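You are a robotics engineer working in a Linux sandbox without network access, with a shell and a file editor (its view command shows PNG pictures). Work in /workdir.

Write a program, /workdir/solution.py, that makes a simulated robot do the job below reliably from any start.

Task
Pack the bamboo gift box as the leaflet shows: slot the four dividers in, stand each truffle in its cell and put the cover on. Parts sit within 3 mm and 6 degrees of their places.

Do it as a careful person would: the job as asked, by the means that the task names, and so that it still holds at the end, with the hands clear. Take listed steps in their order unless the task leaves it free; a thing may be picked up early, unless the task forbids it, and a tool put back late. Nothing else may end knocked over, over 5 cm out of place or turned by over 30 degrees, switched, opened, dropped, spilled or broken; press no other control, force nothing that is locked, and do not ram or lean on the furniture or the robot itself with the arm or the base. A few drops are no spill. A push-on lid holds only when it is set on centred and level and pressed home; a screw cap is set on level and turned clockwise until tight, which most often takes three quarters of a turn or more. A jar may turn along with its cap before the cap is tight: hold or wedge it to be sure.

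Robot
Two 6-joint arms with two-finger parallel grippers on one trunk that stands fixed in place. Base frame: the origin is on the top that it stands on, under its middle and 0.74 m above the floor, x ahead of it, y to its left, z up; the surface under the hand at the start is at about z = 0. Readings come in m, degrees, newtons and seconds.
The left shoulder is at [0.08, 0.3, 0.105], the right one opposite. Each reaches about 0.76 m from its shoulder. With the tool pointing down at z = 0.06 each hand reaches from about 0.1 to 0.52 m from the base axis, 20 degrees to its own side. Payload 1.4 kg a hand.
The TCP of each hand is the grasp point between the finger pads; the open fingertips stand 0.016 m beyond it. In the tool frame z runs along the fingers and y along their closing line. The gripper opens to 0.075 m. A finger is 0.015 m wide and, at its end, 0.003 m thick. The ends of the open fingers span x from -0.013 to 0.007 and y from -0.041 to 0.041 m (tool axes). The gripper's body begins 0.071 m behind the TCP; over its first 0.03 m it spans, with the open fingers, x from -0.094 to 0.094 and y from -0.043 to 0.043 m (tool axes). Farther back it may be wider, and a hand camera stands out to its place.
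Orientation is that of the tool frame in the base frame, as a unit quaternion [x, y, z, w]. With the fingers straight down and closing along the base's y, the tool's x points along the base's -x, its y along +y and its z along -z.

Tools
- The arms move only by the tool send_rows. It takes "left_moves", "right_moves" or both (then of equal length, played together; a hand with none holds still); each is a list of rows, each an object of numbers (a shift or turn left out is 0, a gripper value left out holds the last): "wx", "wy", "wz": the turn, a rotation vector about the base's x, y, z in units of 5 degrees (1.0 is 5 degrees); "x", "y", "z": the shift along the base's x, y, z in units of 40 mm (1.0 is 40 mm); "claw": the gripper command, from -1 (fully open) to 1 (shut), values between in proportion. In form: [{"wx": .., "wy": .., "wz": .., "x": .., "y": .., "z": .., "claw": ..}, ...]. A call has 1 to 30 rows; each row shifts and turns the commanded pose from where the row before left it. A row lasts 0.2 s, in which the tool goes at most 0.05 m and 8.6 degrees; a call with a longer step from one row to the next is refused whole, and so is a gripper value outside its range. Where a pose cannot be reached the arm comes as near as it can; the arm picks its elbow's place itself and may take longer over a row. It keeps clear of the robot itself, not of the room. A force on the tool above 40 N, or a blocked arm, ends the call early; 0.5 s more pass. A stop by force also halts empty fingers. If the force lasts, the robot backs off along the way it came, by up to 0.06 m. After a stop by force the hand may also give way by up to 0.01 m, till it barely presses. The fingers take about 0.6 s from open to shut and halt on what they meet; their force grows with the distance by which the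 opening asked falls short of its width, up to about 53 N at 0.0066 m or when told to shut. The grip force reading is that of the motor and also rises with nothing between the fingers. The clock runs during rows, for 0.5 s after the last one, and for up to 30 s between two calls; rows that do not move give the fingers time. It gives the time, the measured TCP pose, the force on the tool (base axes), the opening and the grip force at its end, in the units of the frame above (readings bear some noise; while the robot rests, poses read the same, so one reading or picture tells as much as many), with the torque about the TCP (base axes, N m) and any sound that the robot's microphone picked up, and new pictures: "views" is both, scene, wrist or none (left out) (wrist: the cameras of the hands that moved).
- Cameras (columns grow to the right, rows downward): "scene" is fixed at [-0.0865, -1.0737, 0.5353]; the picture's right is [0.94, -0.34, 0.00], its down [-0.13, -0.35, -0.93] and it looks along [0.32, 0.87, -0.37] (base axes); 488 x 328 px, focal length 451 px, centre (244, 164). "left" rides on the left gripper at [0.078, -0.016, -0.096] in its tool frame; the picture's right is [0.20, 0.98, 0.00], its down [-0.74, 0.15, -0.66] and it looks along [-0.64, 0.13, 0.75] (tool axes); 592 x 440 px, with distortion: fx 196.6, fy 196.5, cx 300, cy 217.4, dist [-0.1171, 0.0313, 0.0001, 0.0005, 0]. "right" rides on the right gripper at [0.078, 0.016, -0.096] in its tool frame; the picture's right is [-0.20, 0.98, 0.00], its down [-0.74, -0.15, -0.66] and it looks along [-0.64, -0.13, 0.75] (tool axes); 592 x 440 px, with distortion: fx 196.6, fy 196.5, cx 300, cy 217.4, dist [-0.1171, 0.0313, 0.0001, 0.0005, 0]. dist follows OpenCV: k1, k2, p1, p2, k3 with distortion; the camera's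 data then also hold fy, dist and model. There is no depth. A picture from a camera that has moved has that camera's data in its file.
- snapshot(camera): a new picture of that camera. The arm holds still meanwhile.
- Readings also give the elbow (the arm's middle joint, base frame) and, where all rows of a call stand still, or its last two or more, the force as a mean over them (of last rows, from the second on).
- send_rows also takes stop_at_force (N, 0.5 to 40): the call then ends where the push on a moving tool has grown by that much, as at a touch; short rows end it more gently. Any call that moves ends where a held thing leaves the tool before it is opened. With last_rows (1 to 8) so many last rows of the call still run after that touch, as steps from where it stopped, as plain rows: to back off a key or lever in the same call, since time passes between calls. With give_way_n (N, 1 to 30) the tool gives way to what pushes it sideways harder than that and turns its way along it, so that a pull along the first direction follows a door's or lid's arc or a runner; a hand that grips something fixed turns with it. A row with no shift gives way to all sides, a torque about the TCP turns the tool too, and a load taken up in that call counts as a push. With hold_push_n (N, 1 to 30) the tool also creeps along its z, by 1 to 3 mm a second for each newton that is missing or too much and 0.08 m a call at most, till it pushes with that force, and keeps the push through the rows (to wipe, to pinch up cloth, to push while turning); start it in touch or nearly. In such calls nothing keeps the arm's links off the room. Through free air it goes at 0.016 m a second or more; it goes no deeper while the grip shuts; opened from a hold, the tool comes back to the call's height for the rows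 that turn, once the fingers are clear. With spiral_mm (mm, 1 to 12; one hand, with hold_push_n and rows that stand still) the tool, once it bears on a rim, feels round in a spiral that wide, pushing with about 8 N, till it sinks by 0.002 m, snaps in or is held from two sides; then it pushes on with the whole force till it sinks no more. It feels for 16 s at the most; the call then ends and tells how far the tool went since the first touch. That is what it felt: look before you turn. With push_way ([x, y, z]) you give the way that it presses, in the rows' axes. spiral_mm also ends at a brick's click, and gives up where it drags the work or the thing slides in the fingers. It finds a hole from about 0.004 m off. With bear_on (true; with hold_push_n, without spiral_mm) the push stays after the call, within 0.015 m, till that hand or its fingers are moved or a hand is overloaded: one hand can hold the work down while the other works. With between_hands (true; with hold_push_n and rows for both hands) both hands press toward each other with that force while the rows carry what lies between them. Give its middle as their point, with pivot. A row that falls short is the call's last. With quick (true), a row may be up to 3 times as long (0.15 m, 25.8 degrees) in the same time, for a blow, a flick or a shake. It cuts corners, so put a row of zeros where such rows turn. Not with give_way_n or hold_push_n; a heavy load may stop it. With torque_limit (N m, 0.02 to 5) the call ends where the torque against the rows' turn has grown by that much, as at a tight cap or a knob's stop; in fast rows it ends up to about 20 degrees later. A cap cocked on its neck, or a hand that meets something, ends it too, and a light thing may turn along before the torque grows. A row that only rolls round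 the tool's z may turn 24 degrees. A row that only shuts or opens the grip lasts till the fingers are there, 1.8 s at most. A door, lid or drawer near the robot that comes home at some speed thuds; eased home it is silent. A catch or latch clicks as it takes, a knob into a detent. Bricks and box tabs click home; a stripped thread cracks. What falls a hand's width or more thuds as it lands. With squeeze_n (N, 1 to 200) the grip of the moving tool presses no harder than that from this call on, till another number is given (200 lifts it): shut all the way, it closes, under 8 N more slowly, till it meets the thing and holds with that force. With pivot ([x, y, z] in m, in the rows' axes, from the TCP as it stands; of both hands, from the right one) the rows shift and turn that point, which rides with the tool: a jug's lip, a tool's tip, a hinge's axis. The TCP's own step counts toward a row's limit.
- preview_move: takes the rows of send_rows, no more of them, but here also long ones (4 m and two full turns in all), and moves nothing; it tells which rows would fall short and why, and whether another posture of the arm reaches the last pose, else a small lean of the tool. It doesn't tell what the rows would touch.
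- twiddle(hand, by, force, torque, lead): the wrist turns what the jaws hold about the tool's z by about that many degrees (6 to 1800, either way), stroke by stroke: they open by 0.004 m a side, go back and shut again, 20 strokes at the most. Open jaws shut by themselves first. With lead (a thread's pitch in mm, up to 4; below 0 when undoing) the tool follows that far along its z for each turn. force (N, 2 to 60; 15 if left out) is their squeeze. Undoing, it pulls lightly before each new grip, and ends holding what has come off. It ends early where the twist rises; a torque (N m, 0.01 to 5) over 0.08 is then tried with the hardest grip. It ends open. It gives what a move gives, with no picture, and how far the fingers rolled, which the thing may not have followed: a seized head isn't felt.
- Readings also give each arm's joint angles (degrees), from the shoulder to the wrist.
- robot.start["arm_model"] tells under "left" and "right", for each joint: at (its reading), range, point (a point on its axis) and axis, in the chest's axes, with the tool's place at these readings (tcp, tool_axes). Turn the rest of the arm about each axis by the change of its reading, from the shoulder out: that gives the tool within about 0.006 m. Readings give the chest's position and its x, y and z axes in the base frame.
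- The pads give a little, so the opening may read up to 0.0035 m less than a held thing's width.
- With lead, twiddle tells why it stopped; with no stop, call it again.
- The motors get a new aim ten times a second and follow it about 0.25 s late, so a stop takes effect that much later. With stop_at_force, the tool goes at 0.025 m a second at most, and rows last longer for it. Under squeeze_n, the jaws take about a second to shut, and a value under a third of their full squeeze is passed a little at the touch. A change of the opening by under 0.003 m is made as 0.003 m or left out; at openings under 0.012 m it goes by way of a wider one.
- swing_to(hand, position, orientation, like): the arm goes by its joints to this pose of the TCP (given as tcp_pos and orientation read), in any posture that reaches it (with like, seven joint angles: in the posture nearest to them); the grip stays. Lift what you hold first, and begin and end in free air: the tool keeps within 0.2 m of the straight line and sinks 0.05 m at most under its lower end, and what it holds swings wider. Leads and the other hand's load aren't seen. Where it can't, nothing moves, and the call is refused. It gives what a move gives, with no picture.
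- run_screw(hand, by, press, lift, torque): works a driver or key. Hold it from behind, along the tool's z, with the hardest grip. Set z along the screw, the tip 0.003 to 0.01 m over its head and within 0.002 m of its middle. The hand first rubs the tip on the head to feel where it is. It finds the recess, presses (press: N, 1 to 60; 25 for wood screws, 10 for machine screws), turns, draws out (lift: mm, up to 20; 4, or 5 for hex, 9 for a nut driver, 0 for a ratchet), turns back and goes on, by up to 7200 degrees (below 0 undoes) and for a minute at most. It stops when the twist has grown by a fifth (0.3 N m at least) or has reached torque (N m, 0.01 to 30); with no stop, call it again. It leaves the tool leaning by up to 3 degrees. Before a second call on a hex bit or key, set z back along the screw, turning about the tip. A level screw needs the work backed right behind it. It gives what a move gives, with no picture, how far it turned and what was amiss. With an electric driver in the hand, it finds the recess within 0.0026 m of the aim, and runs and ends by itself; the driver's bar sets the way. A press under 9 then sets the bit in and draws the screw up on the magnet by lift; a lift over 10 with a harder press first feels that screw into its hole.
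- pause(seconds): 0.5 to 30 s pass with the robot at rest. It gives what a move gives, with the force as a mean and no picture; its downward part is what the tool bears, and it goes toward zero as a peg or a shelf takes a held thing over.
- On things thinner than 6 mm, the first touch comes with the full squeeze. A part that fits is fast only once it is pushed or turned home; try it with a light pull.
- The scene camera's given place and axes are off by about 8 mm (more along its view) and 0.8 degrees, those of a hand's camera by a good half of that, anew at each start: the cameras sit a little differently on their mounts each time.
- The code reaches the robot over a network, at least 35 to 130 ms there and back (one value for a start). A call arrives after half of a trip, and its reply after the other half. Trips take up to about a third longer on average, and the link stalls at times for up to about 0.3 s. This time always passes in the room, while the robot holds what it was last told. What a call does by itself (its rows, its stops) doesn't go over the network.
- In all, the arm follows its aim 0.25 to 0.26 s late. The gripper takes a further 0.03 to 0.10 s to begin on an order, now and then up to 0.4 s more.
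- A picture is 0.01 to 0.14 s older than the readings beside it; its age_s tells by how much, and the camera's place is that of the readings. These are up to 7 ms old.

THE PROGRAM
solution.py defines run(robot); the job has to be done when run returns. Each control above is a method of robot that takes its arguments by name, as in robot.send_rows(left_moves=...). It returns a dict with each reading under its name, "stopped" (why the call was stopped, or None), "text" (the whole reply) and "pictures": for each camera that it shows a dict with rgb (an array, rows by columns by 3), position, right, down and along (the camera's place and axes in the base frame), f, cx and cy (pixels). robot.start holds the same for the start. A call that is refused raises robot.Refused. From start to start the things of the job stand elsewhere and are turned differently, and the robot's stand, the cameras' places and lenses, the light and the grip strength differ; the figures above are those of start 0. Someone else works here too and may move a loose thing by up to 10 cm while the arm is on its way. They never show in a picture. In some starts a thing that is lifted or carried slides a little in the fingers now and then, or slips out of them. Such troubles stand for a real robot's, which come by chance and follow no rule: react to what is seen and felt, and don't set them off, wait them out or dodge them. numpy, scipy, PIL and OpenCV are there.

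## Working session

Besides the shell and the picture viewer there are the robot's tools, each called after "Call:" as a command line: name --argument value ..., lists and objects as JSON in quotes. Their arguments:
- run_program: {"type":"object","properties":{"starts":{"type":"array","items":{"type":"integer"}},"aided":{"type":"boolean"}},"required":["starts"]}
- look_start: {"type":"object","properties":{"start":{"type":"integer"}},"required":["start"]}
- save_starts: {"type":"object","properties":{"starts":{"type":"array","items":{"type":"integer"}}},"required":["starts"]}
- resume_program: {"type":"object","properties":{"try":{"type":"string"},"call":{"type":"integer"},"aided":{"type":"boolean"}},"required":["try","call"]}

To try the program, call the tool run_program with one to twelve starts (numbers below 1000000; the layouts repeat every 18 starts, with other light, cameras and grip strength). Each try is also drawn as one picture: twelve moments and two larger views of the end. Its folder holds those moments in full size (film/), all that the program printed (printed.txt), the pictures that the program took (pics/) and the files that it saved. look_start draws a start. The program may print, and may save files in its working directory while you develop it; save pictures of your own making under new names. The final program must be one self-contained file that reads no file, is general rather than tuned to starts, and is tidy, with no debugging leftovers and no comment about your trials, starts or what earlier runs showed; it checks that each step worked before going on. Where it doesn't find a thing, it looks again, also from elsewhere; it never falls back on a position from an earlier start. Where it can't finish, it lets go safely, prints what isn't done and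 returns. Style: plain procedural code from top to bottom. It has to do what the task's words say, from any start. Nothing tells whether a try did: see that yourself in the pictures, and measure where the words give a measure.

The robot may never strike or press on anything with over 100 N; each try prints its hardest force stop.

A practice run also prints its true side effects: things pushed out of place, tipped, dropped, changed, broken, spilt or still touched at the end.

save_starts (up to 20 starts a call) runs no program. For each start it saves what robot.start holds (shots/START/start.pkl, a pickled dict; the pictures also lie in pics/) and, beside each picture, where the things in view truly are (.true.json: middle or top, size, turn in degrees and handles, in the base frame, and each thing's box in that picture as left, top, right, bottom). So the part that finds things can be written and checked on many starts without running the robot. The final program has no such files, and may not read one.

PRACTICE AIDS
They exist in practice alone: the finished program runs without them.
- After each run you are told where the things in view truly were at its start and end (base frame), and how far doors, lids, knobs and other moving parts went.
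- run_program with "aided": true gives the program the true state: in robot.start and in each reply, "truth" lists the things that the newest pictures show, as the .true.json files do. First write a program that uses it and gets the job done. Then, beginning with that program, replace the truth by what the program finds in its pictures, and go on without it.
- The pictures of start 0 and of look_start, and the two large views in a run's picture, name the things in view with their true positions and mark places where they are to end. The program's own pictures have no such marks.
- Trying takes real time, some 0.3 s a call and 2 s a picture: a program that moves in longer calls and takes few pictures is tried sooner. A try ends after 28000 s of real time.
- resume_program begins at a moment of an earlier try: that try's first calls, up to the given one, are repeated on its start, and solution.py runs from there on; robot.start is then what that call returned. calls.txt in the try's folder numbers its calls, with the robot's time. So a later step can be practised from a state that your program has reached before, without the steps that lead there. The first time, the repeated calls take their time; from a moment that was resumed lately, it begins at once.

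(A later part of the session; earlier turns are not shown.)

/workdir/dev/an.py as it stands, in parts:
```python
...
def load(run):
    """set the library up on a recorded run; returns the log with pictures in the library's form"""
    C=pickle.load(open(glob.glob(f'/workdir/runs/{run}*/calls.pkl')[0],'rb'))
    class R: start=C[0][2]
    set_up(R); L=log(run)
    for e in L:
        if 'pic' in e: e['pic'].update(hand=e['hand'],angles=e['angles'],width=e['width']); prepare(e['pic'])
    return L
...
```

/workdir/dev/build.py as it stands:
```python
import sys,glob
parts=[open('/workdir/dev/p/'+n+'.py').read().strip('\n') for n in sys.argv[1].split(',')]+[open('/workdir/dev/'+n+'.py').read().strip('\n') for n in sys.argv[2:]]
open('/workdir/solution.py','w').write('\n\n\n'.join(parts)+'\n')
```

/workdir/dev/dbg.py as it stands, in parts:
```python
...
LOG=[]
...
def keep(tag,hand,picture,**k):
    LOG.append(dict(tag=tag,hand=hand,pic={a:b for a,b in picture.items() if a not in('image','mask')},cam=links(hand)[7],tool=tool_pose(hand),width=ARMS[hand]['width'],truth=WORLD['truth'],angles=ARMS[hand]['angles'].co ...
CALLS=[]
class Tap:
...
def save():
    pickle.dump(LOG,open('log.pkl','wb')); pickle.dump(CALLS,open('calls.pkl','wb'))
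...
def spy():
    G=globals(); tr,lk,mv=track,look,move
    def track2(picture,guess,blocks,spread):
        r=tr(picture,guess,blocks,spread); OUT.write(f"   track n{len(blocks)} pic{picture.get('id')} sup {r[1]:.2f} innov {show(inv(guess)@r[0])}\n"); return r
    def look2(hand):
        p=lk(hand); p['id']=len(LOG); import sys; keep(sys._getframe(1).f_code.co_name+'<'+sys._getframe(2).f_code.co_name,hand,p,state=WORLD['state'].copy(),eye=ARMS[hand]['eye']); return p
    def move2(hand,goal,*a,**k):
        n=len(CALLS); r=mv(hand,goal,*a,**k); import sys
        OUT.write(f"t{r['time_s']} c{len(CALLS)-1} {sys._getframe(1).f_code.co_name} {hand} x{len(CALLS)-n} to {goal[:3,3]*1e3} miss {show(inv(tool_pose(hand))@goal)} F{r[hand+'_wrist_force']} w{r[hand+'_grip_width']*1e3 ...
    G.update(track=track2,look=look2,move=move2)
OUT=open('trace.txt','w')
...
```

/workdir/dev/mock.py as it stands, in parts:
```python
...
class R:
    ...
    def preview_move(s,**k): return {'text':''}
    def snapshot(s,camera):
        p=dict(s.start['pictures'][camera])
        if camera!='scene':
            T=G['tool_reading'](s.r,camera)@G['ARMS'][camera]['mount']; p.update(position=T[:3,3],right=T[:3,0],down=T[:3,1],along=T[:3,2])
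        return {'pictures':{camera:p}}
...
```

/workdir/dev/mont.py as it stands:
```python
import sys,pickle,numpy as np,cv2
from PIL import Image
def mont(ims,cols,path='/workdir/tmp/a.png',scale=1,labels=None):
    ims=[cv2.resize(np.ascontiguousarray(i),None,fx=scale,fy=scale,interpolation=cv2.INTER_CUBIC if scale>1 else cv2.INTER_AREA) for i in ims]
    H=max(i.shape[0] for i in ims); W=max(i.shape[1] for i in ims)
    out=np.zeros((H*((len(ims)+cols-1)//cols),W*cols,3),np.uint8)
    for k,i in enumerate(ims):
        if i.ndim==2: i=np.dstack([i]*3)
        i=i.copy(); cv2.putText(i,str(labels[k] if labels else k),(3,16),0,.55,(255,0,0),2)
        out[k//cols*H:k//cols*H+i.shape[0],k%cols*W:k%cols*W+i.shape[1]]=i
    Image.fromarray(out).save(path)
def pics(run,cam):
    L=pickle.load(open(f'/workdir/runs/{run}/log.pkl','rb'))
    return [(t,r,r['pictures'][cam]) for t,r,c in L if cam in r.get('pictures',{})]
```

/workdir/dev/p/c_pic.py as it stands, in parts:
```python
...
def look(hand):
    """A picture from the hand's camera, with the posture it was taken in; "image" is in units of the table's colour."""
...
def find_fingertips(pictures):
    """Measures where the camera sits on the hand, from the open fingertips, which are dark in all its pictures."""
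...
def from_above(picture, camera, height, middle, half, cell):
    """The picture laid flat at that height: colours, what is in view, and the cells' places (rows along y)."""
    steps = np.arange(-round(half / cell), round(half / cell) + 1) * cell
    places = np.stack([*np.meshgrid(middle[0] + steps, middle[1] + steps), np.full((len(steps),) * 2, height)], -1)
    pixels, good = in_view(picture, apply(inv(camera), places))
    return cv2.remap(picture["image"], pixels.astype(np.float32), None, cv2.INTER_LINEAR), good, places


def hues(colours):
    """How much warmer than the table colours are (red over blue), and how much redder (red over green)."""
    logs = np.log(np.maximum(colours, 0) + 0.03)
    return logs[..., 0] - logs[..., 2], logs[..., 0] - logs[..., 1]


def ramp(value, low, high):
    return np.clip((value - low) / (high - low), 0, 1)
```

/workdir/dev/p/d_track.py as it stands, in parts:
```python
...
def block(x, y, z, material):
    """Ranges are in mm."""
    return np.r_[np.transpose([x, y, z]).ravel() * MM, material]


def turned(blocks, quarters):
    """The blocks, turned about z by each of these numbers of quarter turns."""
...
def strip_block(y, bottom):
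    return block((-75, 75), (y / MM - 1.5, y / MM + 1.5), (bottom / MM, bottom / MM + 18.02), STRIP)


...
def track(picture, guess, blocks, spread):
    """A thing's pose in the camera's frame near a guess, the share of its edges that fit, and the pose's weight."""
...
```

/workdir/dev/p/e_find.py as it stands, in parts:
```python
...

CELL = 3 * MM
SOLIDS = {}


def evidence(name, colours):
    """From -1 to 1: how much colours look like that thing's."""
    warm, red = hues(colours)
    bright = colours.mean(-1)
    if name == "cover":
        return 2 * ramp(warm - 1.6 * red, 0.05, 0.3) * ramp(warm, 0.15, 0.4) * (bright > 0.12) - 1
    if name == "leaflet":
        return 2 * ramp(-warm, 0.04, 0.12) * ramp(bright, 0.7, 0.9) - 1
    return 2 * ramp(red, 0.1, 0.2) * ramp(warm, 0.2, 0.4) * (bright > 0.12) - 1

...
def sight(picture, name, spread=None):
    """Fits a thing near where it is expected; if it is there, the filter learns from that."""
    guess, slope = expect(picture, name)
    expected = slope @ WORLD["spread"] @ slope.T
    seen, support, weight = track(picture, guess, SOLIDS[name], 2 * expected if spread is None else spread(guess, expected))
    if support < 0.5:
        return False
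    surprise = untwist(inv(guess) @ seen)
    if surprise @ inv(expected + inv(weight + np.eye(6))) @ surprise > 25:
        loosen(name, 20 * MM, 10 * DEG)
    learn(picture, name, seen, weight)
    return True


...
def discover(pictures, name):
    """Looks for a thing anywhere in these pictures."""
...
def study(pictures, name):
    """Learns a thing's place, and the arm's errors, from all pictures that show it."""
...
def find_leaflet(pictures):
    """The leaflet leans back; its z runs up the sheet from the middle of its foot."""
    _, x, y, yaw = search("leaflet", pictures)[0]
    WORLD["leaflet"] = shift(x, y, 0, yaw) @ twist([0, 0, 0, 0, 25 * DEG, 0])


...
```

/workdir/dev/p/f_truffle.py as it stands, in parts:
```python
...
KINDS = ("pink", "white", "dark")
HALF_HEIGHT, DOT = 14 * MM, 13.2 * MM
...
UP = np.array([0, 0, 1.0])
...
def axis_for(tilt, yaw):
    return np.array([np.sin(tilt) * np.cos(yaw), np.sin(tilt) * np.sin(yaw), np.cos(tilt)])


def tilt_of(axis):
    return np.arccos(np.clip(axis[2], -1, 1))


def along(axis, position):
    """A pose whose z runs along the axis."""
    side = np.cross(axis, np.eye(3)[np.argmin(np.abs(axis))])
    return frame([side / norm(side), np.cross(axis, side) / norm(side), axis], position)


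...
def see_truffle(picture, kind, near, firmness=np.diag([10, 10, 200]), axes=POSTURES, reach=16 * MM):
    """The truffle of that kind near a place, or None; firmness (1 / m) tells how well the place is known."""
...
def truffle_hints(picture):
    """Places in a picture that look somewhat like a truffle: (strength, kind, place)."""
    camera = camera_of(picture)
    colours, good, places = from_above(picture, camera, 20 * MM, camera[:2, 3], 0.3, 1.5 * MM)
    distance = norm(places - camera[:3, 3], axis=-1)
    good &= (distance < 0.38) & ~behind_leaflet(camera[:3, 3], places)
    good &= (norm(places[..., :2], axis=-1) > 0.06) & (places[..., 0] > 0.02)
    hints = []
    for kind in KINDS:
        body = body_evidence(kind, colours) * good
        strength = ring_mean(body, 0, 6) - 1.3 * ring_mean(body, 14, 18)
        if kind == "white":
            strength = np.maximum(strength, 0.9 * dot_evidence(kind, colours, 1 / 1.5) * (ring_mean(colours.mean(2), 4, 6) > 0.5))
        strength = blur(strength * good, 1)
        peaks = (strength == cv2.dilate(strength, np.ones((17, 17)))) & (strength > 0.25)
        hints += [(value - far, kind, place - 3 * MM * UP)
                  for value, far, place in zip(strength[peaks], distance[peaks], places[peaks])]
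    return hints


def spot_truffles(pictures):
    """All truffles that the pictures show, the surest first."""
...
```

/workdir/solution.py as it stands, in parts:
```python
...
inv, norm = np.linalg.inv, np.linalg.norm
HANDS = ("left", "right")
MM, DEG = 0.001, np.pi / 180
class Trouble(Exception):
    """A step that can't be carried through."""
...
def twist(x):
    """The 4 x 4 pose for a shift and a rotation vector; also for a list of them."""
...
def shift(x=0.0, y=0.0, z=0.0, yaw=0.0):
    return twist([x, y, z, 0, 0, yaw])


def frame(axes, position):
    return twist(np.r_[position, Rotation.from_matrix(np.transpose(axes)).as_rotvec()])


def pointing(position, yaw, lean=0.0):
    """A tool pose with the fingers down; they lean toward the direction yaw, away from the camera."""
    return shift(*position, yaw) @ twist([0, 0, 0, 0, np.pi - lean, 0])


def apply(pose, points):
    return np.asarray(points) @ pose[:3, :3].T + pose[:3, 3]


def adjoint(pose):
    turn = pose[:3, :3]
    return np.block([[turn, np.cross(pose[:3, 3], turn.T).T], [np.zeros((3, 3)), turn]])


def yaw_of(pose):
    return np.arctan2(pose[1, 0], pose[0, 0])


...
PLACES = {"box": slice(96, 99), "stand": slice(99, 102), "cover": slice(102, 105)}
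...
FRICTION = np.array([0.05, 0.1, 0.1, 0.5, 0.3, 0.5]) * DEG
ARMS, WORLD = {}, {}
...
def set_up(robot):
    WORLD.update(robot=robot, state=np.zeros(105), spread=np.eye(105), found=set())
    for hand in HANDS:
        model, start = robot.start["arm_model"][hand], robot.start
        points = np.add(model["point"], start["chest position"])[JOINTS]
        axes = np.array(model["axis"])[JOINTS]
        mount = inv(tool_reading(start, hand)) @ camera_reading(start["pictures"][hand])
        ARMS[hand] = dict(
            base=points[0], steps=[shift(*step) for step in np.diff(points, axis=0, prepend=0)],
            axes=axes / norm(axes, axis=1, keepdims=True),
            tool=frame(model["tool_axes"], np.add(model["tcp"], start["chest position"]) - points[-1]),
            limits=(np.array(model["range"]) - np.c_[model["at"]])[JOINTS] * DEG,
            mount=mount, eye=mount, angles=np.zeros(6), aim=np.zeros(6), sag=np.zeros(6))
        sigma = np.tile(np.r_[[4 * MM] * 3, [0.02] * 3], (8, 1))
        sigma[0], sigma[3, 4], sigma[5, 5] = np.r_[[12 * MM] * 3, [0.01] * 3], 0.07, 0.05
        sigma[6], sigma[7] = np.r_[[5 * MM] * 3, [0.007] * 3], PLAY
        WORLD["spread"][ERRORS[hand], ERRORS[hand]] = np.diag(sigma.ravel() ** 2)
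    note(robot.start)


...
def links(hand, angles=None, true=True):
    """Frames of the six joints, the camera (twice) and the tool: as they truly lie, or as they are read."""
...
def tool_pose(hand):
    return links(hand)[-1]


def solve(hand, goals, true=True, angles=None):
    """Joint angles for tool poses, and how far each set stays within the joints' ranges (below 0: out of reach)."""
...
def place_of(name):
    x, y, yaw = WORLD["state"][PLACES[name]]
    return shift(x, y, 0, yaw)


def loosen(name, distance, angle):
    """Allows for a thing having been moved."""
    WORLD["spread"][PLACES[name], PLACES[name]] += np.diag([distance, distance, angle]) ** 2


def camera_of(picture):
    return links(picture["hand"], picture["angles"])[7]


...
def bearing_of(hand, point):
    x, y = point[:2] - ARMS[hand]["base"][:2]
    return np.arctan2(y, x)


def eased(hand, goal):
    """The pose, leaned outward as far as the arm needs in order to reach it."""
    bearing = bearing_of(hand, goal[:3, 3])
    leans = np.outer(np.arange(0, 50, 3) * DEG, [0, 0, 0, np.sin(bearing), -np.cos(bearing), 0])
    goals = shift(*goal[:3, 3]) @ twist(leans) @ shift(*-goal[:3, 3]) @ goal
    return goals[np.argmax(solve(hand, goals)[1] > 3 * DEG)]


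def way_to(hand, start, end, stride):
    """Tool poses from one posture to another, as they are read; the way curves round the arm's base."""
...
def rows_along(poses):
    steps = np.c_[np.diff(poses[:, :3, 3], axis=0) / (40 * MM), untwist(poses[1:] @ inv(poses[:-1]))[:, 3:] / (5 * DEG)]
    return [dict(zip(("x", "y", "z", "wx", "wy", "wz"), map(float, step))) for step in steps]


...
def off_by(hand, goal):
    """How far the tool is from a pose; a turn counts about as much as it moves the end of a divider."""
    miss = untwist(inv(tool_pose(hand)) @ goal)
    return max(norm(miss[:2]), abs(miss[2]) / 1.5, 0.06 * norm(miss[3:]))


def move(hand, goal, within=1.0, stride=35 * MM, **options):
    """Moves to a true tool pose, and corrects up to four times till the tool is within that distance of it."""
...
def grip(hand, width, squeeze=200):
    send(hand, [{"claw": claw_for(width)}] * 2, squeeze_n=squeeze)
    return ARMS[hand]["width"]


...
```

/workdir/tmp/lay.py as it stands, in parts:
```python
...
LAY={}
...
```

```bash
cd /workdir/dev; python - <<'E'
import re
def sub(f,a,b,n=1):
    s=open(f).read(); assert a in s,(f,a); open(f,'w').write(s.replace(a,b) if n==0 else s.replace(a,b,n))
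sub('p/e_find.py','CELL = 3 * MM\nSOLIDS = {}\n','''CELL = 3 * MM


def solids(name):
    """A thing's blocks, with all that stands in it by now."""
    if name == "cover":
        return COVER
    if name == "stand":
        return STAND + [strip_block(y, STAND_TOP - STRIP_HEIGHT) for y in WORLD["waiting"]]
    strips = [turned([strip_block((k % 2 - 0.5) * PITCH, FLOOR)], [k // 2])[0] for k in range(WORLD["slotted"])]
    places = [np.array(cell)[:, None] * PITCH / MM + (-12, 12) for cell in WORLD["filled"]]
    return BOX + strips + [block(x, y, (8, 34), OTHER) for x, y in places]
''')
sub('p/e_find.py','SOLIDS[name]','solids(name)',0)
sub('p/b_arm.py','spread=np.eye(105), found=set())','spread=np.eye(105), found=set(),\n                 waiting=list(STAND_SLOTS), slotted=0, filled=set(), loose=[], taken=None)')
sub('p/f_truffle.py','''    side = np.cross(axis, np.eye(3)[np.argmin(np.abs(axis))])
    return frame([side / norm(side), np.cross(axis, side) / norm(side), axis], position)''','''    return shift(*position, np.arctan2(axis[1], axis[0])) @ twist([0, 0, 0, 0, tilt_of(axis), 0])''')
sub('p/f_truffle.py','"""A pose whose z runs along the axis."""','"""A pose whose z runs along the axis and whose y is level."""')
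sub('p/f_truffle.py','''    hints = []
''','''    good &= np.abs(apply(inv(place_of("cover")), places)[..., :2]).max(-1) > 0.095
    good &= np.abs(apply(inv(place_of("stand")), places)[..., :2]).max(-1) > 0.078
    hints = []
''')
E
cat > p/g_go.py <<'E'
# ---------------------------------------------------------------- getting about

HIGH, OPEN = 0.09, 0.08
LOOKOUTS = {"left": [(0.4, 15), (0.4, -20), (0.4, -58), (0.2, -85), (0.2, -42), (0.2, 5)],
            "right": [(0.4, -25), (0.4, 5), (0.4, 35), (0.4, 65), (0.19, 75), (0.19, 35), (0.19, -5), (0.19, -50)]}


def around(hand, radius, bearing, height):
    """The tool pointing down at that distance and bearing from the arm's base."""
    x, y = ARMS[hand]["base"][:2] + radius * np.array([np.cos(bearing), np.sin(bearing)])
    return pointing((x, y, height), bearing)


def radius_of(hand, point):
    return norm(point[..., :2] - ARMS[hand]["base"][:2], axis=-1)


def raised(pose, height):
    return shift(z=max(0, height - pose[2, 3])) @ pose


def rise(hand, height=HIGH):
    tool = tool_pose(hand)
    if tool[2, 3] < height - 0.01:
        move(hand, eased(hand, raised(tool, height)), stride=20 * MM)


def park(hand):
    if not ARMS[hand].get("parked"):
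        rise(hand)
        move(hand, eased(hand, around(hand, 0.25, np.sign(ARMS[hand]["base"][1]) * 50 * DEG, 0.12)))
        ARMS[hand]["parked"] = True


def travel(hand, goal, height=HIGH):
    """Goes over everything to a place above the goal, with the other arm out of the way."""
    park(HANDS[hand == "left"])
    ARMS[hand]["parked"] = False
    rise(hand, height)
    if move(hand, eased(hand, raised(goal, height)))["stopped"]:
        raise Trouble("the %s arm was stopped on its way" % hand)


def survey(hand):
    """Pictures of all the table within the arm's reach."""
    pictures = []
    for radius, bearing in LOOKOUTS[hand]:
        travel(hand, around(hand, radius, bearing * DEG, 0.13))
        pictures.append(look(hand))
    return pictures


def locate(hand, name):
    """Takes a picture and brings the thing's place up to date."""
    loosen(name, 0.7 * MM, 0.3 * DEG)
    picture = look(hand)
    if not (sight(picture, name) or discover([picture], name)):
        raise Trouble("the %s is not to be seen" % name)
    return picture


def visit(hand, name):
    """Looks at a thing from above; if it isn't there, looks for it all over the table."""
    for _ in range(3):
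        place = place_of(name)[:3, 3]
        travel(hand, around(hand, np.clip(radius_of(hand, place), 0.2, 0.42), bearing_of(hand, place), 0.12))
        try:
            picture = locate(hand, name)
        except Trouble:
            discover(survey(hand), name)
            continue
        if norm(place_of(name)[:3, 3] - place) < 0.03:
            return picture
    raise Trouble("the %s is not to be found" % name)


def close_in(hand, name, relative, within, stride=15 * MM):
    """Moves to a pose given in a thing's frame, looking and correcting till the tool is there."""
    for _ in range(5):
        before = place_of(name)
        if move(hand, before @ relative, within, stride)["stopped"]:
            raise Trouble("the %s hand met something" % hand)
        picture = locate(hand, name)
        if norm((place_of(name) - before)[:3, 3]) > 15 * MM or abs(yaw_of(inv(before) @ place_of(name))) > 12 * DEG:
            raise Trouble("the %s has moved" % name)
        if off_by(hand, place_of(name) @ relative) < within:
            break
    if off_by(hand, place_of(name) @ relative) > within + 3 * MM:
        raise Trouble("the %s hand doesn't get to its place at the %s" % (hand, name))
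    return picture


def take(hand, least, most, squeeze=200):
    """Shuts the fingers on a thing of about that width."""
    WORLD["taken"] = dict(hand=hand, pose=tool_pose(hand), least=least, opening=ARMS[hand]["width"])
    if not least < grip(hand, 0, squeeze) < most:
        raise Trouble("the %s hand has no proper hold" % hand)


def holding():
    return WORLD["taken"] and ARMS[WORLD["taken"]["hand"]]["width"] > WORLD["taken"]["least"]


def check_hold():
    if not holding():
        raise Trouble("a part has slipped out of the fingers")


def let_go(hand, width):
    grip(hand, width)
    WORLD["taken"] = None


def give_back():
    """Sets a thing that is still in the fingers down where it was taken, and lifts the hands clear."""
    taken = WORLD["taken"]
    if holding():
        if off_by(taken["hand"], taken["pose"]) > 10 * MM:
            travel(taken["hand"], taken["pose"], max(HIGH, taken["pose"][2, 3] + 0.06))
            move(taken["hand"], eased(taken["hand"], shift(z=15 * MM) @ taken["pose"]), MM)
        move(taken["hand"], shift(z=MM) @ taken["pose"], stride=4 * MM)
    if taken:
        let_go(taken["hand"], taken["opening"])
    for hand in HANDS:
        rise(hand)
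E
cat > p/h_plan.py <<'E'
# ---------------------------------------------------------------- choosing how to take a thing and set it down

def hand_points(width):
    """Points on the outside of the fingers, the gripper's body and the wrist."""
    points = [(x, y, z) for x in (-94, -47, 0, 47, 94) for y in (-65, 0, 65) for z in (-65, -100, -180)]
    for z in (16, 13, 10, 7, 4, 0, -5, -12, -20, -32, -48):
        back, thick = (np.interp(-z, (-16, 4, 24, 48), sizes) for sizes in ((-7, -27, -47, -94), (3, 10, 17, 29)))
        points += [(x, side * (width / MM / 2 + y), z) for x in np.linspace(back, 6, 4) for y in (0, thick) for side in (-1, 1)]
    return np.array(points) * MM


def gap_to(blocks, place, points):
    points, blocks = apply(inv(place), points)[..., None, :], np.array(blocks)
    return np.maximum(blocks[:, :3] - points, points - blocks[:, 3:6]).max(-1).min(-1)


def room_at(points, but=None):
    """How far points are from all that stands on the table, but for one thing."""
    gaps = [norm(points[..., :2], axis=-1) - np.where(points[..., 2] < 0.06, 0.062, 0.045),
            gap_to([block((-12, 200), (-225, 225), (-100, 320), OTHER)], WORLD["leaflet"], points),
            gap_to(solids("box"), place_of("box"), points)]
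    if but != "stand":
        gaps.append(gap_to([block((-78, 78), (-72, 72), (0, 32 if WORLD["waiting"] else 22), OTHER)], place_of("stand"), points))
    if but != "cover":
        gaps.append(gap_to([block((-88, 88), (-88, 88), (0, 44), OTHER), block((-14, 14), (-14, 14), (0, 64), OTHER)],
                           place_of("cover"), points))
    gaps += [norm(points - one["middle"], axis=-1) - 18 * MM for one in WORLD["loose"] if one is not but]
    return np.min(gaps, 0)


def awkwardness(hand, poses, way, width, but=None, floor=0.0):
    """A cost for each tool pose, which is come at from the pose that way(poses) gives; infinite where it can't be done."""
    poses = np.array(poses)
    angles, margin = solve(hand, poses)
    margin = np.minimum(margin, solve(hand, way(poses))[1])
    cost, fit = np.full(len(poses), np.inf), margin > 2 * DEG
    if fit.any():
        points = np.einsum("knij,pj->knpi", np.array([poses[fit], way(poses[fit])])[..., :3, :], np.c_[hand_points(width), np.ones(221)])
        room = np.minimum(room_at(points, but), points[..., 2] - floor).min((0, 2))
        cost[fit] = (np.arccos(np.clip(-poses[fit, 2, 2], -1, 1)) / (20 * DEG) + np.abs(angles[fit, 5]) / (180 * DEG)
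                     + 2 * ramp(margin[fit], 12 * DEG, 0) + 2 * ramp(room, 8 * MM, 0) + 10 * ramp(room, 0, -2 * MM))
        cost[fit] = np.where(room > -2 * MM, cost[fit], np.inf)
    return cost


def from_over(poses):
    return shift(z=28 * MM) @ poses


def from_behind(poses):
    return poses @ shift(z=-35 * MM)


def can_get_to(hand, goal):
    """Asks the robot whether the arm gets there without meeting the robot itself."""
    park(HANDS[hand == "left"])
    arm = ARMS[hand]
    poses = way_to(hand, arm["angles"], solve(hand, goal)[0][0], 35 * MM)[::-4][::-1]
    rows = rows_along(np.concatenate([[links(hand, arm["aim"], true=False)[-1]], poses]))
    return "last pose" not in WORLD["robot"].preview_move(**{hand + "_moves": rows})["text"]


def easiest(costs, what):
    """Where in an array of costs the least one lies."""
    costs = np.array(costs)
    if not np.isfinite(costs.min()):
        raise Trouble("there is no way to " + what)
    return np.unravel_index(costs.argmin(), costs.shape)
E
cat > p/i_strip.py <<'E'
# ---------------------------------------------------------------- the dividers
# A divider's frame lies in the middle of its top edge, with x along it.

STRIP_LEANS = np.array([0, 10, 20, 30]) * DEG


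def strip_hold(lean):
    return pointing((-3 * MM, 0, -12 * MM), 0, lean) @ shift(z=-16 * MM)


def either_end(seat):
    return np.array([seat, seat @ shift(yaw=np.pi)])


def strip_costs(hand, name, seat, hold):
    return awkwardness(hand, place_of(name) @ either_end(seat) @ hold, from_over, 12 * MM, name)


def slot_in(hand, seat, hold):
    """Lowers the divider that the hand holds into its slots in the box."""
    seat = either_end(seat)[easiest(strip_costs(hand, "box", seat, hold), "reach the divider's slots")]
    travel(hand, place_of("box") @ seat @ hold)
    locate(hand, "box")
    for height, within in ((40, 2), (27, 1), (20.5, 0.7)):
        close_in(hand, "box", shift(z=height * MM) @ seat @ hold, within * MM)
        check_hold()
    for height in (13, 6, 0):
        move(hand, place_of("box") @ shift(z=height * MM) @ seat @ hold, stride=4 * MM)
        locate(hand, "box")
    let_go(hand, 16 * MM)


def put_divider():
    k = WORLD["slotted"]
    hand = min(HANDS, key=lambda one: radius_of(one, place_of("stand")[:3, 3]))
    visit(hand, "stand")
    y = min(WORLD["waiting"], key=lambda y: apply(place_of("stand"), [0, y, 0])[0])
    rest, seat = shift(0, y, STAND_TOP), shift(yaw=k // 2 * np.pi / 2) @ shift(0, (k % 2 - 0.5) * PITCH, RIM)
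    lean, end = easiest([strip_costs(hand, "stand", rest, hold) + strip_costs(hand, "box", seat, hold).min()
                         for hold in map(strip_hold, STRIP_LEANS)], "carry a divider to the box")
    hold = strip_hold(STRIP_LEANS[lean])
    grasp = either_end(rest)[end] @ hold
    travel(hand, place_of("stand") @ grasp)
    grip(hand, 20 * MM)
    close_in(hand, "stand", shift(z=22 * MM) @ grasp, 1.5 * MM)
    close_in(hand, "stand", grasp, MM, 6 * MM)
    take(hand, 1.2 * MM, 4.5 * MM)
    look(hand)
    move(hand, shift(z=15 * MM) @ tool_pose(hand), stride=6 * MM)
    WORLD["waiting"].remove(y)
    loosen("stand", 2 * MM, DEG)
    rise(hand)
    look(hand)
    for tries_left in (2, 1, 0):
        try:
            slot_in(hand, seat, hold)
            break
        except Trouble:
            if not (tries_left and holding()):
                raise
            visit(hand, "box")
    WORLD["slotted"] += 1
    move(hand, shift(z=20 * MM) @ tool_pose(hand), stride=6 * MM)
    loosen("box", 2 * MM, DEG)
    locate(hand, "box")
E
cat > p/j_pack.py <<'E'
# ---------------------------------------------------------------- the truffles

CELLS = {(i, j): KINDS[abs(i) + abs(j)] for i in (-1, 0, 1) for j in (-1, 0, 1)}
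WIDE, NARROW, GENTLE = 42 * MM, 32 * MM, 3.5
CELL_YAWS = np.array([quarter * 90 + extra for quarter in range(4) for extra in (-15, 0, 15)]) * DEG
YAWS = np.arange(0, 360, 15) * DEG
IN_HAND = np.array([-1.5, 0, 12.5]) * MM


def cell_middle(cell):
    return np.array([cell[0] * PITCH, cell[1] * PITCH, FLOOR + HALF_HEIGHT])


def in_box(truffle):
    return np.abs(apply(inv(place_of("box")), truffle["middle"])[:2]).max() < 78 * MM


def cell_of(truffle):
    return tuple(int(k) for k in np.round(apply(inv(place_of("box")), truffle["middle"])[:2] / PITCH))


def forget(truffle):
    WORLD["loose"] = [one for one in WORLD["loose"] if one is not truffle]


def list_truffles(pictures):
    """Notes the truffles that are still to be packed, and the places where the table is bare."""
    found = [one for one in spot_truffles(pictures) if cell_of(one) not in WORLD["filled"]]
    wanted = [kind for cell, kind in CELLS.items() if cell not in WORLD["filled"]]
    WORLD["loose"] = [one for kind in KINDS for one in [one for one in found if one["kind"] == kind][:wanted.count(kind)]]
    total = count = 0
    for picture in pictures:
        camera = camera_of(picture)
        colours, good, places = from_above(picture, camera, 0, (0.3, 0), 0.3, 10 * MM)
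        weight = good / norm(places - camera[:3, 3], axis=-1) ** 4
        total, count = total + weight * (colours.mean(-1) > 0.65) * (np.abs(hues(colours)[0]) < 0.15), count + weight
    WORLD["bare"] = places[cv2.erode(total / (count + 1), np.ones((7, 7)), borderValue=0) > 0.5]


def holds(leans, yaws, middle=IN_HAND):
    """Tool poses in a truffle's frame, for each lean and yaw."""
    return np.array([[pointing((0, 0, 0), yaw, lean) @ shift(*-middle) for yaw in yaws] for lean in leans])


def cell_costs(hand, cell, options):
    poses = place_of("box") @ shift(*cell_middle(cell)) @ options.reshape(-1, 4, 4)
    return awkwardness(hand, poses, from_over, NARROW).reshape(options.shape[:2])


def plan_pick(truffle, cell):
    """The hand and its pose in the truffle's frame: if it can be done, such that the truffle can go straight to its cell."""
    lying = tilt_of(truffle["axis"]) > 50 * DEG
    leans = np.array([50, 58, 66, -50] if lying else [-32, -24, -12, 0, 8, 16, 24, 30, 36]) * DEG
    options, pose = holds(leans, YAWS), along(truffle["axis"], truffle["middle"])
    way, width = (from_over, NARROW) if in_box(truffle) else (from_behind, WIDE)
    poses, costs = pose @ options.reshape(-1, 4, 4), []
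    for hand in HANDS:
        cost = awkwardness(hand, poses, way, width, truffle, truffle["middle"][2] - 12 * MM)
        cost += 0.4 * (norm(way(poses) - tool_pose(hand), axis=(1, 2)) > 0.15)
        onward = np.minimum(cell_costs(hand, cell, holds(leans, CELL_YAWS)).min(1), 8)
        costs.append(cost.reshape(options.shape[:2]) + onward[:, None])
    costs = np.array(costs)
    for _ in range(120):
        at = easiest(costs, "take the %s truffle" % truffle["kind"])
        hand, hold = HANDS[at[0]], options[at[1:]]
        if can_get_to(hand, pose @ hold) and can_get_to(hand, way(pose @ hold)):
            return hand, pose @ hold, way, width
        costs[at] = np.inf
    raise Trouble("the robot is in its own way at the %s truffle" % truffle["kind"])


def see_again(hand, truffle, reach):
    """Brings a truffle's place up to date by a new picture; tells how far it lies from where it was thought to be."""
    picture = look(hand)
    seen = see_truffle(picture, truffle["kind"], truffle["middle"], np.eye(3) * 150, reach=reach)
    if not seen or seen["score"] < 1.1:
        others = [one["middle"] for one in WORLD["loose"] if one is not truffle]
        near = [one for one in spot_truffles([picture]) if one["kind"] == truffle["kind"] and cell_of(one) not in WORLD["filled"]
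                and all(norm(one["middle"] - other) > 25 * MM for other in others)]
        if not near:
            forget(truffle)
            raise Trouble("a %s truffle isn't where it was" % truffle["kind"])
        seen = near[0]
    moved = seen["middle"] - truffle["middle"]
    truffle.update(seen)
    return moved


def pick_truffle(truffle, cell):
    """Takes the truffle; gives the hand, and the truffle's middle and axis in the tool's frame."""
    seen_by = None
    for _ in range(5):
        hand, grasp, way, width = plan_pick(truffle, cell)
        if seen_by == hand and off_by(hand, way(grasp)) < 30 * MM:
            break
        travel(hand, way(way(grasp)))
        grip(hand, width)
        move(hand, eased(hand, shift(z=12 * MM) @ way(grasp)), 3 * MM, 20 * MM)
        see_again(hand, truffle, 20 * MM)
        seen_by = hand
    for step in (way, np.copy):
        for _ in range(3):
            move(hand, step(grasp), MM, 8 * MM)
            moved = see_again(hand, truffle, 10 * MM)
            grasp = shift(*moved) @ grasp
            if norm(moved) > 15 * MM:
                raise Trouble("a %s truffle has moved" % truffle["kind"])
            if off_by(hand, step(grasp)) < 2.2 * MM:
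                break
    if off_by(hand, grasp) > 5 * MM:
        raise Trouble("the %s hand doesn't get to a truffle" % hand)
    to_tool = inv(tool_pose(hand))
    held = dict(kind=truffle["kind"], middle=apply(to_tool, truffle["middle"]) * [1, 0, 1], axis=to_tool[:3, :3] @ truffle["axis"])
    take(hand, 19 * MM, 30 * MM, GENTLE)
    look(hand)
    move(hand, way(tool_pose(hand)), stride=10 * MM)
    forget(truffle)
    return hand, held


def lean_of(held):
    return np.arctan2(held["axis"][0], -held["axis"][2])


def see_in_cell(picture, cell):
    """The truffle that stands in a cell, in the box's frame; None if there is no such one."""
    box = place_of("box")
    seen = see_truffle(picture, CELLS[cell], apply(box, cell_middle(cell)), np.diag([10, 10, 5000]), reach=12 * MM)
    return seen and dict(seen, middle=apply(inv(box), seen["middle"]))


def set_in_cell(hand, held, cell):
    """Stands the truffle in its cell, and shifts it till it is in the middle."""
    options = holds([lean_of(held)], CELL_YAWS, held["middle"])
    goal = shift(*cell_middle(cell)) @ options[easiest(cell_costs(hand, cell, options), "reach the cell")]
    travel(hand, place_of("box") @ goal)
    locate(hand, "box")
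    close_in(hand, "box", shift(z=28 * MM) @ goal, 1.5 * MM)
    check_hold()
    close_in(hand, "box", shift(z=10 * MM) @ goal, MM, 8 * MM)
    for _ in range(4):
        close_in(hand, "box", shift(z=2 * MM) @ goal, 0.7 * MM, 4 * MM)
        let_go(hand, NARROW)
        seen = see_in_cell(locate(hand, "box"), cell)
        if not seen or tilt_of(seen["axis"]) > 10 * DEG:
            break
        off = seen["middle"] - cell_middle(cell)
        if norm(off[:2]) < 1.3 * MM:
            WORLD["filled"].add(cell)
            break
        here = inv(place_of("box")) @ tool_pose(hand)
        middle = apply(inv(here), seen["middle"])
        move(hand, tool_pose(hand) @ shift(y=middle[1]), stride=4 * MM)
        goal = shift(*cell_middle(cell) - goal[:3, 3] - goal[:3, :3] @ (middle * [1, 0, 1])) @ goal
        take(hand, 19 * MM, 30 * MM, GENTLE)
    move(hand, from_over(tool_pose(hand)), stride=8 * MM)
    locate(hand, "box")


def set_aside(hand, held):
    """Stands the truffle on the bare table, where both hands can get at it."""
    spots = WORLD["bare"] + HALF_HEIGHT * UP
    far = np.maximum(*[radius_of(one, spots) for one in HANDS])
    spots = spots[np.argsort(10 * ramp(far, 0.4, 0.6) + 5 * ramp(room_at(spots), 80 * MM, 25 * MM) + 3 * ramp(spots[:, 0], 0.2, 0.1))]
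    options = holds([np.clip(lean_of(held), -33 * DEG, 38 * DEG)], YAWS, held["middle"])[0]
    for spot in spots[:200:10]:
        poses = shift(*spot + 5 * MM * UP) @ options
        costs = awkwardness(hand, poses, from_over, WIDE)
        if np.isfinite(costs.min()) and can_get_to(hand, poses[costs.argmin()]):
            travel(hand, poses[costs.argmin()])
            look(hand)
            check_hold()
            move(hand, from_over(poses[costs.argmin()]), 2 * MM, 20 * MM)
            move(hand, poses[costs.argmin()], stride=5 * MM)
            look(hand)
            let_go(hand, WIDE)
            look(hand)
            move(hand, eased(hand, from_behind(tool_pose(hand))), stride=10 * MM)
            WORLD["loose"].insert(0, dict(kind=held["kind"], middle=spot, axis=UP))
            return
    raise Trouble("there is no room to set a truffle down")


def put_truffle():
    """Brings one truffle to its cell, or to a place from which it can get there."""
    if not WORLD["loose"]:
        list_truffles(survey("left") + survey("right"))
    if not WORLD["loose"]:
        raise Trouble("no more truffles are to be found")
    truffle = min(WORLD["loose"], key=lambda one: (not in_box(one), "score" in one, one["middle"][1]))
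    cells = [cell for cell, kind in CELLS.items() if kind == truffle["kind"] and cell not in WORLD["filled"]]
    cell = min(cells, key=lambda cell: (cell != cell_of(truffle), radius_of("right", apply(place_of("box"), cell_middle(cell)))))
    hand, held = pick_truffle(truffle, cell)
    if cell_costs(hand, cell, holds([lean_of(held)], CELL_YAWS, held["middle"])).min() < 9:
        set_in_cell(hand, held, cell)
    else:
        set_aside(hand, held)
E
cat > p/k_cover.py <<'E'
# ---------------------------------------------------------------- the cover

KNOB_GRIP = 46 * MM


def seats_for(hold):
    return np.array([shift(z=FLOOR, yaw=quarter * np.pi / 2) @ hold for quarter in range(4)])


def seat_costs(hand, hold):
    return awkwardness(hand, place_of("box") @ seats_for(hold), lambda poses: shift(z=45 * MM) @ poses, 30 * MM, "cover")


def held_cover(picture, hold, spread):
    """The tool's pose in the frame of the cover that it holds."""
    eye = ARMS[picture["hand"]]["eye"]
    pivot = adjoint(shift(z=KNOB_GRIP + 5 * MM))
    seen, support, _ = track(picture, inv(hold @ eye), COVER, pivot @ np.diag(spread) ** 2 @ pivot.T)
    if support < 0.4:
        raise Trouble("the cover isn't to be seen in the hand")
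    return inv(eye @ seen)


def put_cover():
    hand = min(HANDS, key=lambda one: radius_of(one, place_of("cover")[:3, 3]))
    visit(hand, "box")
    visit(hand, "cover")
    options = np.array([pointing((0, 0, KNOB_GRIP), yaw, lean * DEG) @ shift(z=-16 * MM)
                        for lean in (0, 10, 18, 24, 30, 36) for yaw in YAWS])
    costs = awkwardness(hand, place_of("cover") @ options, from_behind, WIDE, "cover", COVER_TOP)
    costs = [cost + seat_costs(hand, hold).min() if np.isfinite(cost) else cost for cost, hold in zip(costs, options)]
    hold = options[easiest(costs, "carry the cover to the box")]
    travel(hand, place_of("cover") @ from_behind(hold), 0.11)
    grip(hand, WIDE)
    close_in(hand, "cover", from_behind(hold), 2 * MM)
    close_in(hand, "cover", hold, MM, 6 * MM)
    take(hand, 8 * MM, 24 * MM, 25)
    look(hand)
    carry = hold[2, 3] + 60 * MM
    rise(hand, carry)
    look(hand)
    tool = tool_pose(hand)
    inward = around(hand, min(0.33, radius_of(hand, tool[:3, 3])), bearing_of(hand, tool[:3, 3]), carry)
    move(hand, shift(*(inward - place_of("cover") @ hold)[:3, 3]) @ place_of("cover") @ hold, stride=25 * MM)
    spread = [3 * MM] * 3 + [3 * DEG, 3 * DEG, 5 * DEG]
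    hold = held_cover(look(hand), hold, spread)
    quarter, = easiest(seat_costs(hand, hold), "reach the box with the cover")
    travel(hand, place_of("box") @ seats_for(hold)[quarter], carry)
    hold = held_cover(locate(hand, "box"), hold, spread)
    for height, within in ((42, 2), (30, 1), (22, 0.7), (21, 0.7)):
        picture = close_in(hand, "box", shift(z=height * MM) @ seats_for(hold)[quarter], within * MM, 8 * MM)
        check_hold()
        hold = held_cover(picture, hold, spread)
    for height in (13, 6, 0):
        move(hand, place_of("box") @ shift(z=height * MM) @ seats_for(hold)[quarter], stride=4 * MM)
        look(hand)
    let_go(hand, WIDE)
    move(hand, eased(hand, from_behind(tool_pose(hand))), stride=10 * MM)
    look(hand)
    rise(hand, carry)
    WORLD["covered"] = True
E
cat > p/m_main.py <<'E'
# ---------------------------------------------------------------- the job

def look_around():
    pictures = {}
    for hand in HANDS:
        pictures[hand] = survey(hand)
        find_fingertips(pictures[hand])
    find_leaflet(pictures["left"] + pictures["right"])
    for name in PLACES:
        if not any([study(pictures[hand], name) for hand in HANDS if hand == "left" or name == "box"]):
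            raise Trouble("the %s is not to be found" % name)
    find_leaflet(pictures["left"] + pictures["right"])
    list_truffles(pictures["left"] + pictures["right"])


def keep_at(step, done, tries):
    """Repeats a step till its work is done; after trouble it lets go and starts the step afresh."""
    while not done():
        try:
            step()
        except Trouble as trouble:
            print("Trouble:", trouble)
            give_back()
            tries -= 1
            if not tries:
                raise


def job():
    look_around()
    keep_at(put_divider, lambda: WORLD["slotted"] == 4, 3)
    keep_at(put_truffle, lambda: len(WORLD["filled"]) == 9, 6)
    keep_at(put_cover, lambda: WORLD.get("covered"), 2)
    for hand in HANDS:
        park(hand)
E
cat > e8.py <<'E'
def run(robot):
    set_up(Tap(robot)); spy()
    try: job()
    except Trouble as e: say('GAVE UP',e)
    finally: save()
    verdict()
E
cat >> dbg.py <<'E'
def tpose(t):
    return shift(*t['centre'],t['yaw']*DEG)
def verdict():
    try:
        look('left'); WORLD['truth']=WORLD['robot'].snapshot(camera='scene').get('truth')
    except Exception as e: print(e)
_print=print
def print(*a,**k):
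    _print(*a,**k)
    if 'file' not in k: _print('>>>',*a,file=OUT); OUT.flush()
def say(*a): print(*a)
E
python - <<'E'
s=open('/workdir/dev/dbg.py').read()
s=s.replace("""def verdict():
    try:
        look('left'); WORLD['truth']=WORLD['robot'].snapshot(camera='scene').get('truth')
    except Exception as e: print(e)
""","def verdict(): print('done',WORLD['slotted'],len(WORLD['filled']),WORLD.get('covered'))\n")
s=s.replace("    G.update(track=track2,look=look2,move=move2)","""    st=see_truffle
    def see2(picture,kind,near,*a,**k):
        r=st(picture,kind,near,*a,**k); import sys; who=sys._getframe(1).f_code.co_name
        if who!='spot_truffles':
            OUT.write(f"   {who} {kind} pic{picture.get('id')} "+(f"{r['middle']*1e3} d{(r['middle']-near)*1e3} tilt {tilt_of(r['axis'])/DEG:.0f} s{r['score']:.2f}" if r else 'None')+'\\n')
            LOG[picture['id']].setdefault('seen',[]).append((who,kind,near,r))
        return r
    gr=grip
    def grip2(hand,width,*a):
        r=gr(hand,width,*a); OUT.write(f"t{WORLD['reply']['time_s']} c{len(CALLS)-1} grip {hand} {width*1e3:.0f} -> {r*1e3:.1f} force {WORLD['reply'][hand+'_gripper_force']}\\n"); return r
    G.update(track=track2,look=look2,move=move2,see_truffle=see2,grip=grip2)""")
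s=s.replace("time=WORLD['reply']['time_s'],**k","time=WORLD['reply']['time_s'],call=len(CALLS)-1,world={a:__import__('copy').deepcopy(WORLD.get(a)) for a in('waiting','slotted','filled','loose','taken','leaflet','spread')},**k")
open('/workdir/dev/dbg.py','w').write(s)
E
cat > mk <<'E'
#!/bin/sh
cd /workdir/dev; python build.py $(ls p | sed 's/.py//' | grep -v '^z' | paste -sd,) "$@"
E
chmod +x mk; ./mk dbg e8; python -m pyflakes ../solution.py 2>&1 | head
```

```text
python3.13: No module named pyflakes
```

```bash
cd /workdir/dev; cat > plan_test.py <<'E'
import sys,time; sys.path.insert(0,'/workdir/tmp')
exec(open('/workdir/dev/an.py').read())
from lay import LAY
def test(s,boxshift=(0,0)):
    T=LAY[s]; G=globals(); out=[]
    class R:
        class Refused(Exception): pass
        start=pickle.load(open(f'/workdir/shots/{s}/start.pkl','rb'))
        def __init__(s): s.r={k:v for k,v in s.start.items() if k!='pictures'}; s.r['text']=''; s.r['stopped']=None; s.n=0
        def send_rows(s,left_moves=None,right_moves=None,**k):
            s.n+=1
            for h,rows in(('left',left_moves),('right',right_moves)):
                for w in rows or []:
                    d=np.array([w.get(a,0) for a in'xyz'])*.04; t=np.array([w.get('w'+a,0) for a in'xyz'])*5
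                    assert np.linalg.norm(d)<=.05 and np.linalg.norm(t)<=8.6 and len(rows)<=30
                    s.r[h+'_tcp_pos']=s.r[h+'_tcp_pos']+d; s.r[h+'_orientation']=(Rotation.from_rotvec(t,degrees=True)*Rotation.from_quat(s.r[h+'_orientation'])).as_quat()
                    if 'claw' in w: s.r[h+'_grip_width']=.0375*(1-w['claw']) if w['claw']<1 else WORLD['taken']['least']+.002
            return dict(s.r)
        def preview_move(s,**k): return {'text':''}
    WORLD.clear(); r=R(); set_up(r); FRICTION[:]=0
    g=lambda n:[t for t in T if n in t['name']]
    b,c,D=g('gift')[0],g('cover')[0],g('notched')
    WORLD['state'][96:]=[*np.add(b['centre'][:2],boxshift),b['yaw']*DEG,*np.mean([d['centre'][:2] for d in D],0),D[0]['yaw']*DEG,*c['centre'][:2],c['yaw']*DEG]
    WORLD['leaflet']=shift(.525,0,0)@twist([0,0,0,0,25*DEG,0])
    WORLD['loose']=[dict(kind=t['name'].split()[0],middle=np.array(t['centre']),axis=axis_for(t['tilt']*DEG,t['yaw']*DEG),score=2) for t in g('truffle')]
    n=len(WORLD['loose']); P=np.stack(np.meshgrid(np.arange(.03,.5,.01),np.arange(-.3,.3,.01),0),-1).reshape(-1,3)
    for sl in g('slate'): P=P[np.abs(apply(inv(shift(*sl['centre'],sl['yaw']*DEG)),P)[:,:2]).max(1)>.125]
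    WORLD['bare']=P; looks=[0]
    def lk(*a): looks[0]+=1
    def sa(h,t,r): lk(); t['score']=2; return np.zeros(3)
    tk=G.setdefault('take0',take); lg=G.setdefault('let0',let_go)
    def desc(h): p=tool_pose(h); return '%d/%d'%(np.arccos(-p[2,2])/DEG,ARMS[h]['angles'][5]/DEG)
    def take2(h,*a): out.append(' '+h[0]+desc(h)); return tk(h,*a)
    def let2(h,w): out.append('>'+desc(h)+('' if WORLD['taken']['least']<.015 or in_box(dict(middle=tool_pose(h)[:3,3])) else '*')); return lg(h,w)
    G.update(look=lk,locate=lk,see_again=sa,see_in_cell=lambda p,c:dict(middle=cell_middle(c),axis=UP),held_cover=lambda p,h,s:h,take=take2,let_go=let2)
    t0=time.time()
    try:
        keep_at(put_divider, lambda: WORLD["slotted"] == 4, 1); out.append(' |')
        keep_at(put_truffle, lambda: len(WORLD["filled"]) == n or len(out)>70, 1); out.append(' |')
        keep_at(put_cover, lambda: WORLD.get("covered"), 1)
    except Trouble as e: out.append(' FAIL')
    return f'{s} calls{r.n} looks{looks[0]} {time.time()-t0:.0f}s'+''.join(out)
if __name__=='__main__':
    from multiprocessing import Pool
    with Pool(4) as p:
        for l in p.imap(test,[int(a) for a in sys.argv[1:]] or [s for s in LAY if LAY[s]]): print(l)
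E
nproc; OMP_NUM_THREADS=1 python plan_test.py 2>&1 | tail -30
```

```text
2
0 calls262 looks172 26s l0/-36>0/-38 l0/-46>0/-43 l0/-53>0/43 l0/-59>0/38 | r0/-2>0/-38 r0/67>0/38 r0/32>0/-34 r6/37>15/0* r7/0>8/104 r7/-57>7/-116 l16/-2>15/-44 r29/-57>30/47* l0/-2>0/40 l16/29>16/-114 l0/-4>0/35 | l24/-23>23/15
1 calls215 looks148 19s l0/-36>0/-21 l0/-44>0/-27 l0/-50>0/59 l0/-56>0/56 | r0/-2>0/-32 r0/0>0/-28 r0/61>0/-19 r0/0>0/-23 r0/-2>0/-35 r0/-60>0/38 r0/30>0/-17 l0/95>0/-27 | l9/46>10/3
2 calls230 looks158 20s l0/-55>0/65 l0/-60>0/68 l0/-63>0/-11 l0/-66>0/-18 | r6/43>12/37 r0/2>0/-35 r0/-2>0/39 r0/5>0/25 r0/-4>0/-45 r0/-104>0/29 r0/0>0/40 l0/105>0/-14 l0/99>0/-21 | l18/21>18/13
3 calls248 looks165 23s l0/-58>0/-36 l9/-69>9/-43 l9/-72>9/48 l0/-68>0/41 | r0/-2>0/-38 r33/-41>37/0* r0/0>0/37 r0/-3>0/-34 r0/1>0/32 r0/-4>0/38 r0/63>0/-52 l0/-102>0/39 r7/-11>7/104 l0/3>0/-47 | l30/-40>30/-27
4 calls221 looks148 20s l0/64>0/-42 l0/68>0/-47 l0/71>0/38 l0/74>0/32 | r0/1>0/45 r0/-5>0/54 r0/44>0/-31 l0/-94>0/31 r15/33>16/-100 l0/-4>0/37 l8/30>8/31 l0/-49>0/25 | l17/27>18/-4
6 calls261 looks172 27s l0/-66>0/-40 l0/-70>0/-46 l0/-73>0/40 l0/-75>0/34 | r0/2>0/-36 r0/3>0/54 r7/6>7/-108 r24/20>24/-33* l0/-60>0/31 l0/105>0/37 r24/30>24/-33* r0/-4>0/-30 l0/103>0/-43 l0/-59>0/35 l0/56>0/27 | l18/11>18/-3
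7 calls231 looks158 26s l0/23>0/-39 l0/32>0/-47 l0/39>0/37 l0/45>0/29 | r0/0>0/-106 r0/2>0/66 r0/-1>0/61 r8/-3>7/-111 l0/-19>0/29 l0/90>0/-34 l0/-5>0/28 l0/74>0/19 l0/24>0/24 | l0/91>0/-4
8 calls263 looks172 28s l0/60>0/-60 l0/65>0/-64 l0/68>0/21 l0/71>0/13 | r0/-3>0/-108 l16/-1>15/-54 l0/97>0/25 r23/26>23/32* l0/1>0/20 l1/50>15/-52 l0/2>0/15 l0/0>0/8 l24/19>24/63* l0/6>0/10 l0/1>0/7 | l10/0>10/-38
10 calls246 looks165 26s l0/68>0/58 l0/70>0/62 l0/72>0/-15 l0/74>0/-23 | r0/-1>0/-36 r23/13>24/88* l0/67>0/-10 r0/-6>0/44 r0/-5>0/53 r0/2>0/-29 r0/-39>0/39 r0/5>0/-32 l0/107>0/-12 l0/-6>0/-30 | l17/-1>17/8
11 calls244 looks165 26s l0/-74>0/-55 l0/-75>0/-51 l0/-77>0/25 l0/-78>0/31 | r0/0>0/-22 r30/-58>30/-58* r0/-3>0/48 r0/0>0/-104 r0/0>0/57 r0/-69>0/-28 l0/0>0/32 l0/0>0/-57 l16/30>16/-52 l0/30>0/19 | l10/9>9/-27
12 calls233 looks158 22s l0/-63>0/50 l0/-68>0/55 l0/-72>0/-22 l0/-74>0/-30 | r0/0>0/-38 r0/-1>0/-32 r0/3>0/47 r0/0>0/38 r0/-62>0/-28 l0/-1>0/-33 r8/-45>7/-110 l0/83>0/-30 l0/5>0/-38 | l18/-12>18/15
13 calls234 looks158 24s l0/51>0/-47 l0/57>0/-52 l0/62>0/34 l0/66>0/28 | r0/1>0/-25 r0/33>0/46 r8/-5>8/-113 r0/-1>0/-31 r0/-75>0/59 l0/-20>0/28 r15/31>16/-114 l0/-2>0/27 l0/0>0/24 | l10/-8>10/19
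14 calls247 looks165 21s l0/38>0/-36 l0/47>0/-42 l0/53>0/44 l0/58>0/38 | r0/-40>0/-34 r0/5>0/-39 r0/103>0/51 r0/5>0/-44 l0/-24>0/36 r3/17>24/35* l0/0>0/-37 l0/-21>16/35 l0/3>0/31 l0/6>0/35 | l23/28>24/-13
15 calls230 looks158 17s l0/-38>0/50 l0/-46>0/55 l0/-53>0/-25 l0/-58>0/-31 | r0/5>0/-24 r0/0>0/-38 r0/-3>0/-32 r0/-9>0/-21 r0/-5>0/-34 r0/3>0/-25 r0/0>0/-18 r0/-4>0/-30 r0/105>0/-28 | l17/-28>18/13
17 calls248 looks165 17s l0/-56>0/-40 l0/-61>0/-45 l0/-65>0/40 l0/-69>0/35 | r0/2>0/-30 r0/62>0/41 r8/0>7/-109 r15/7>16/64* l0/-5>0/27 r0/21>0/-36 l0/-23>0/38 r0/-28>0/54 l0/-2>0/33 l0/114>0/31 | l18/-9>18/12
```

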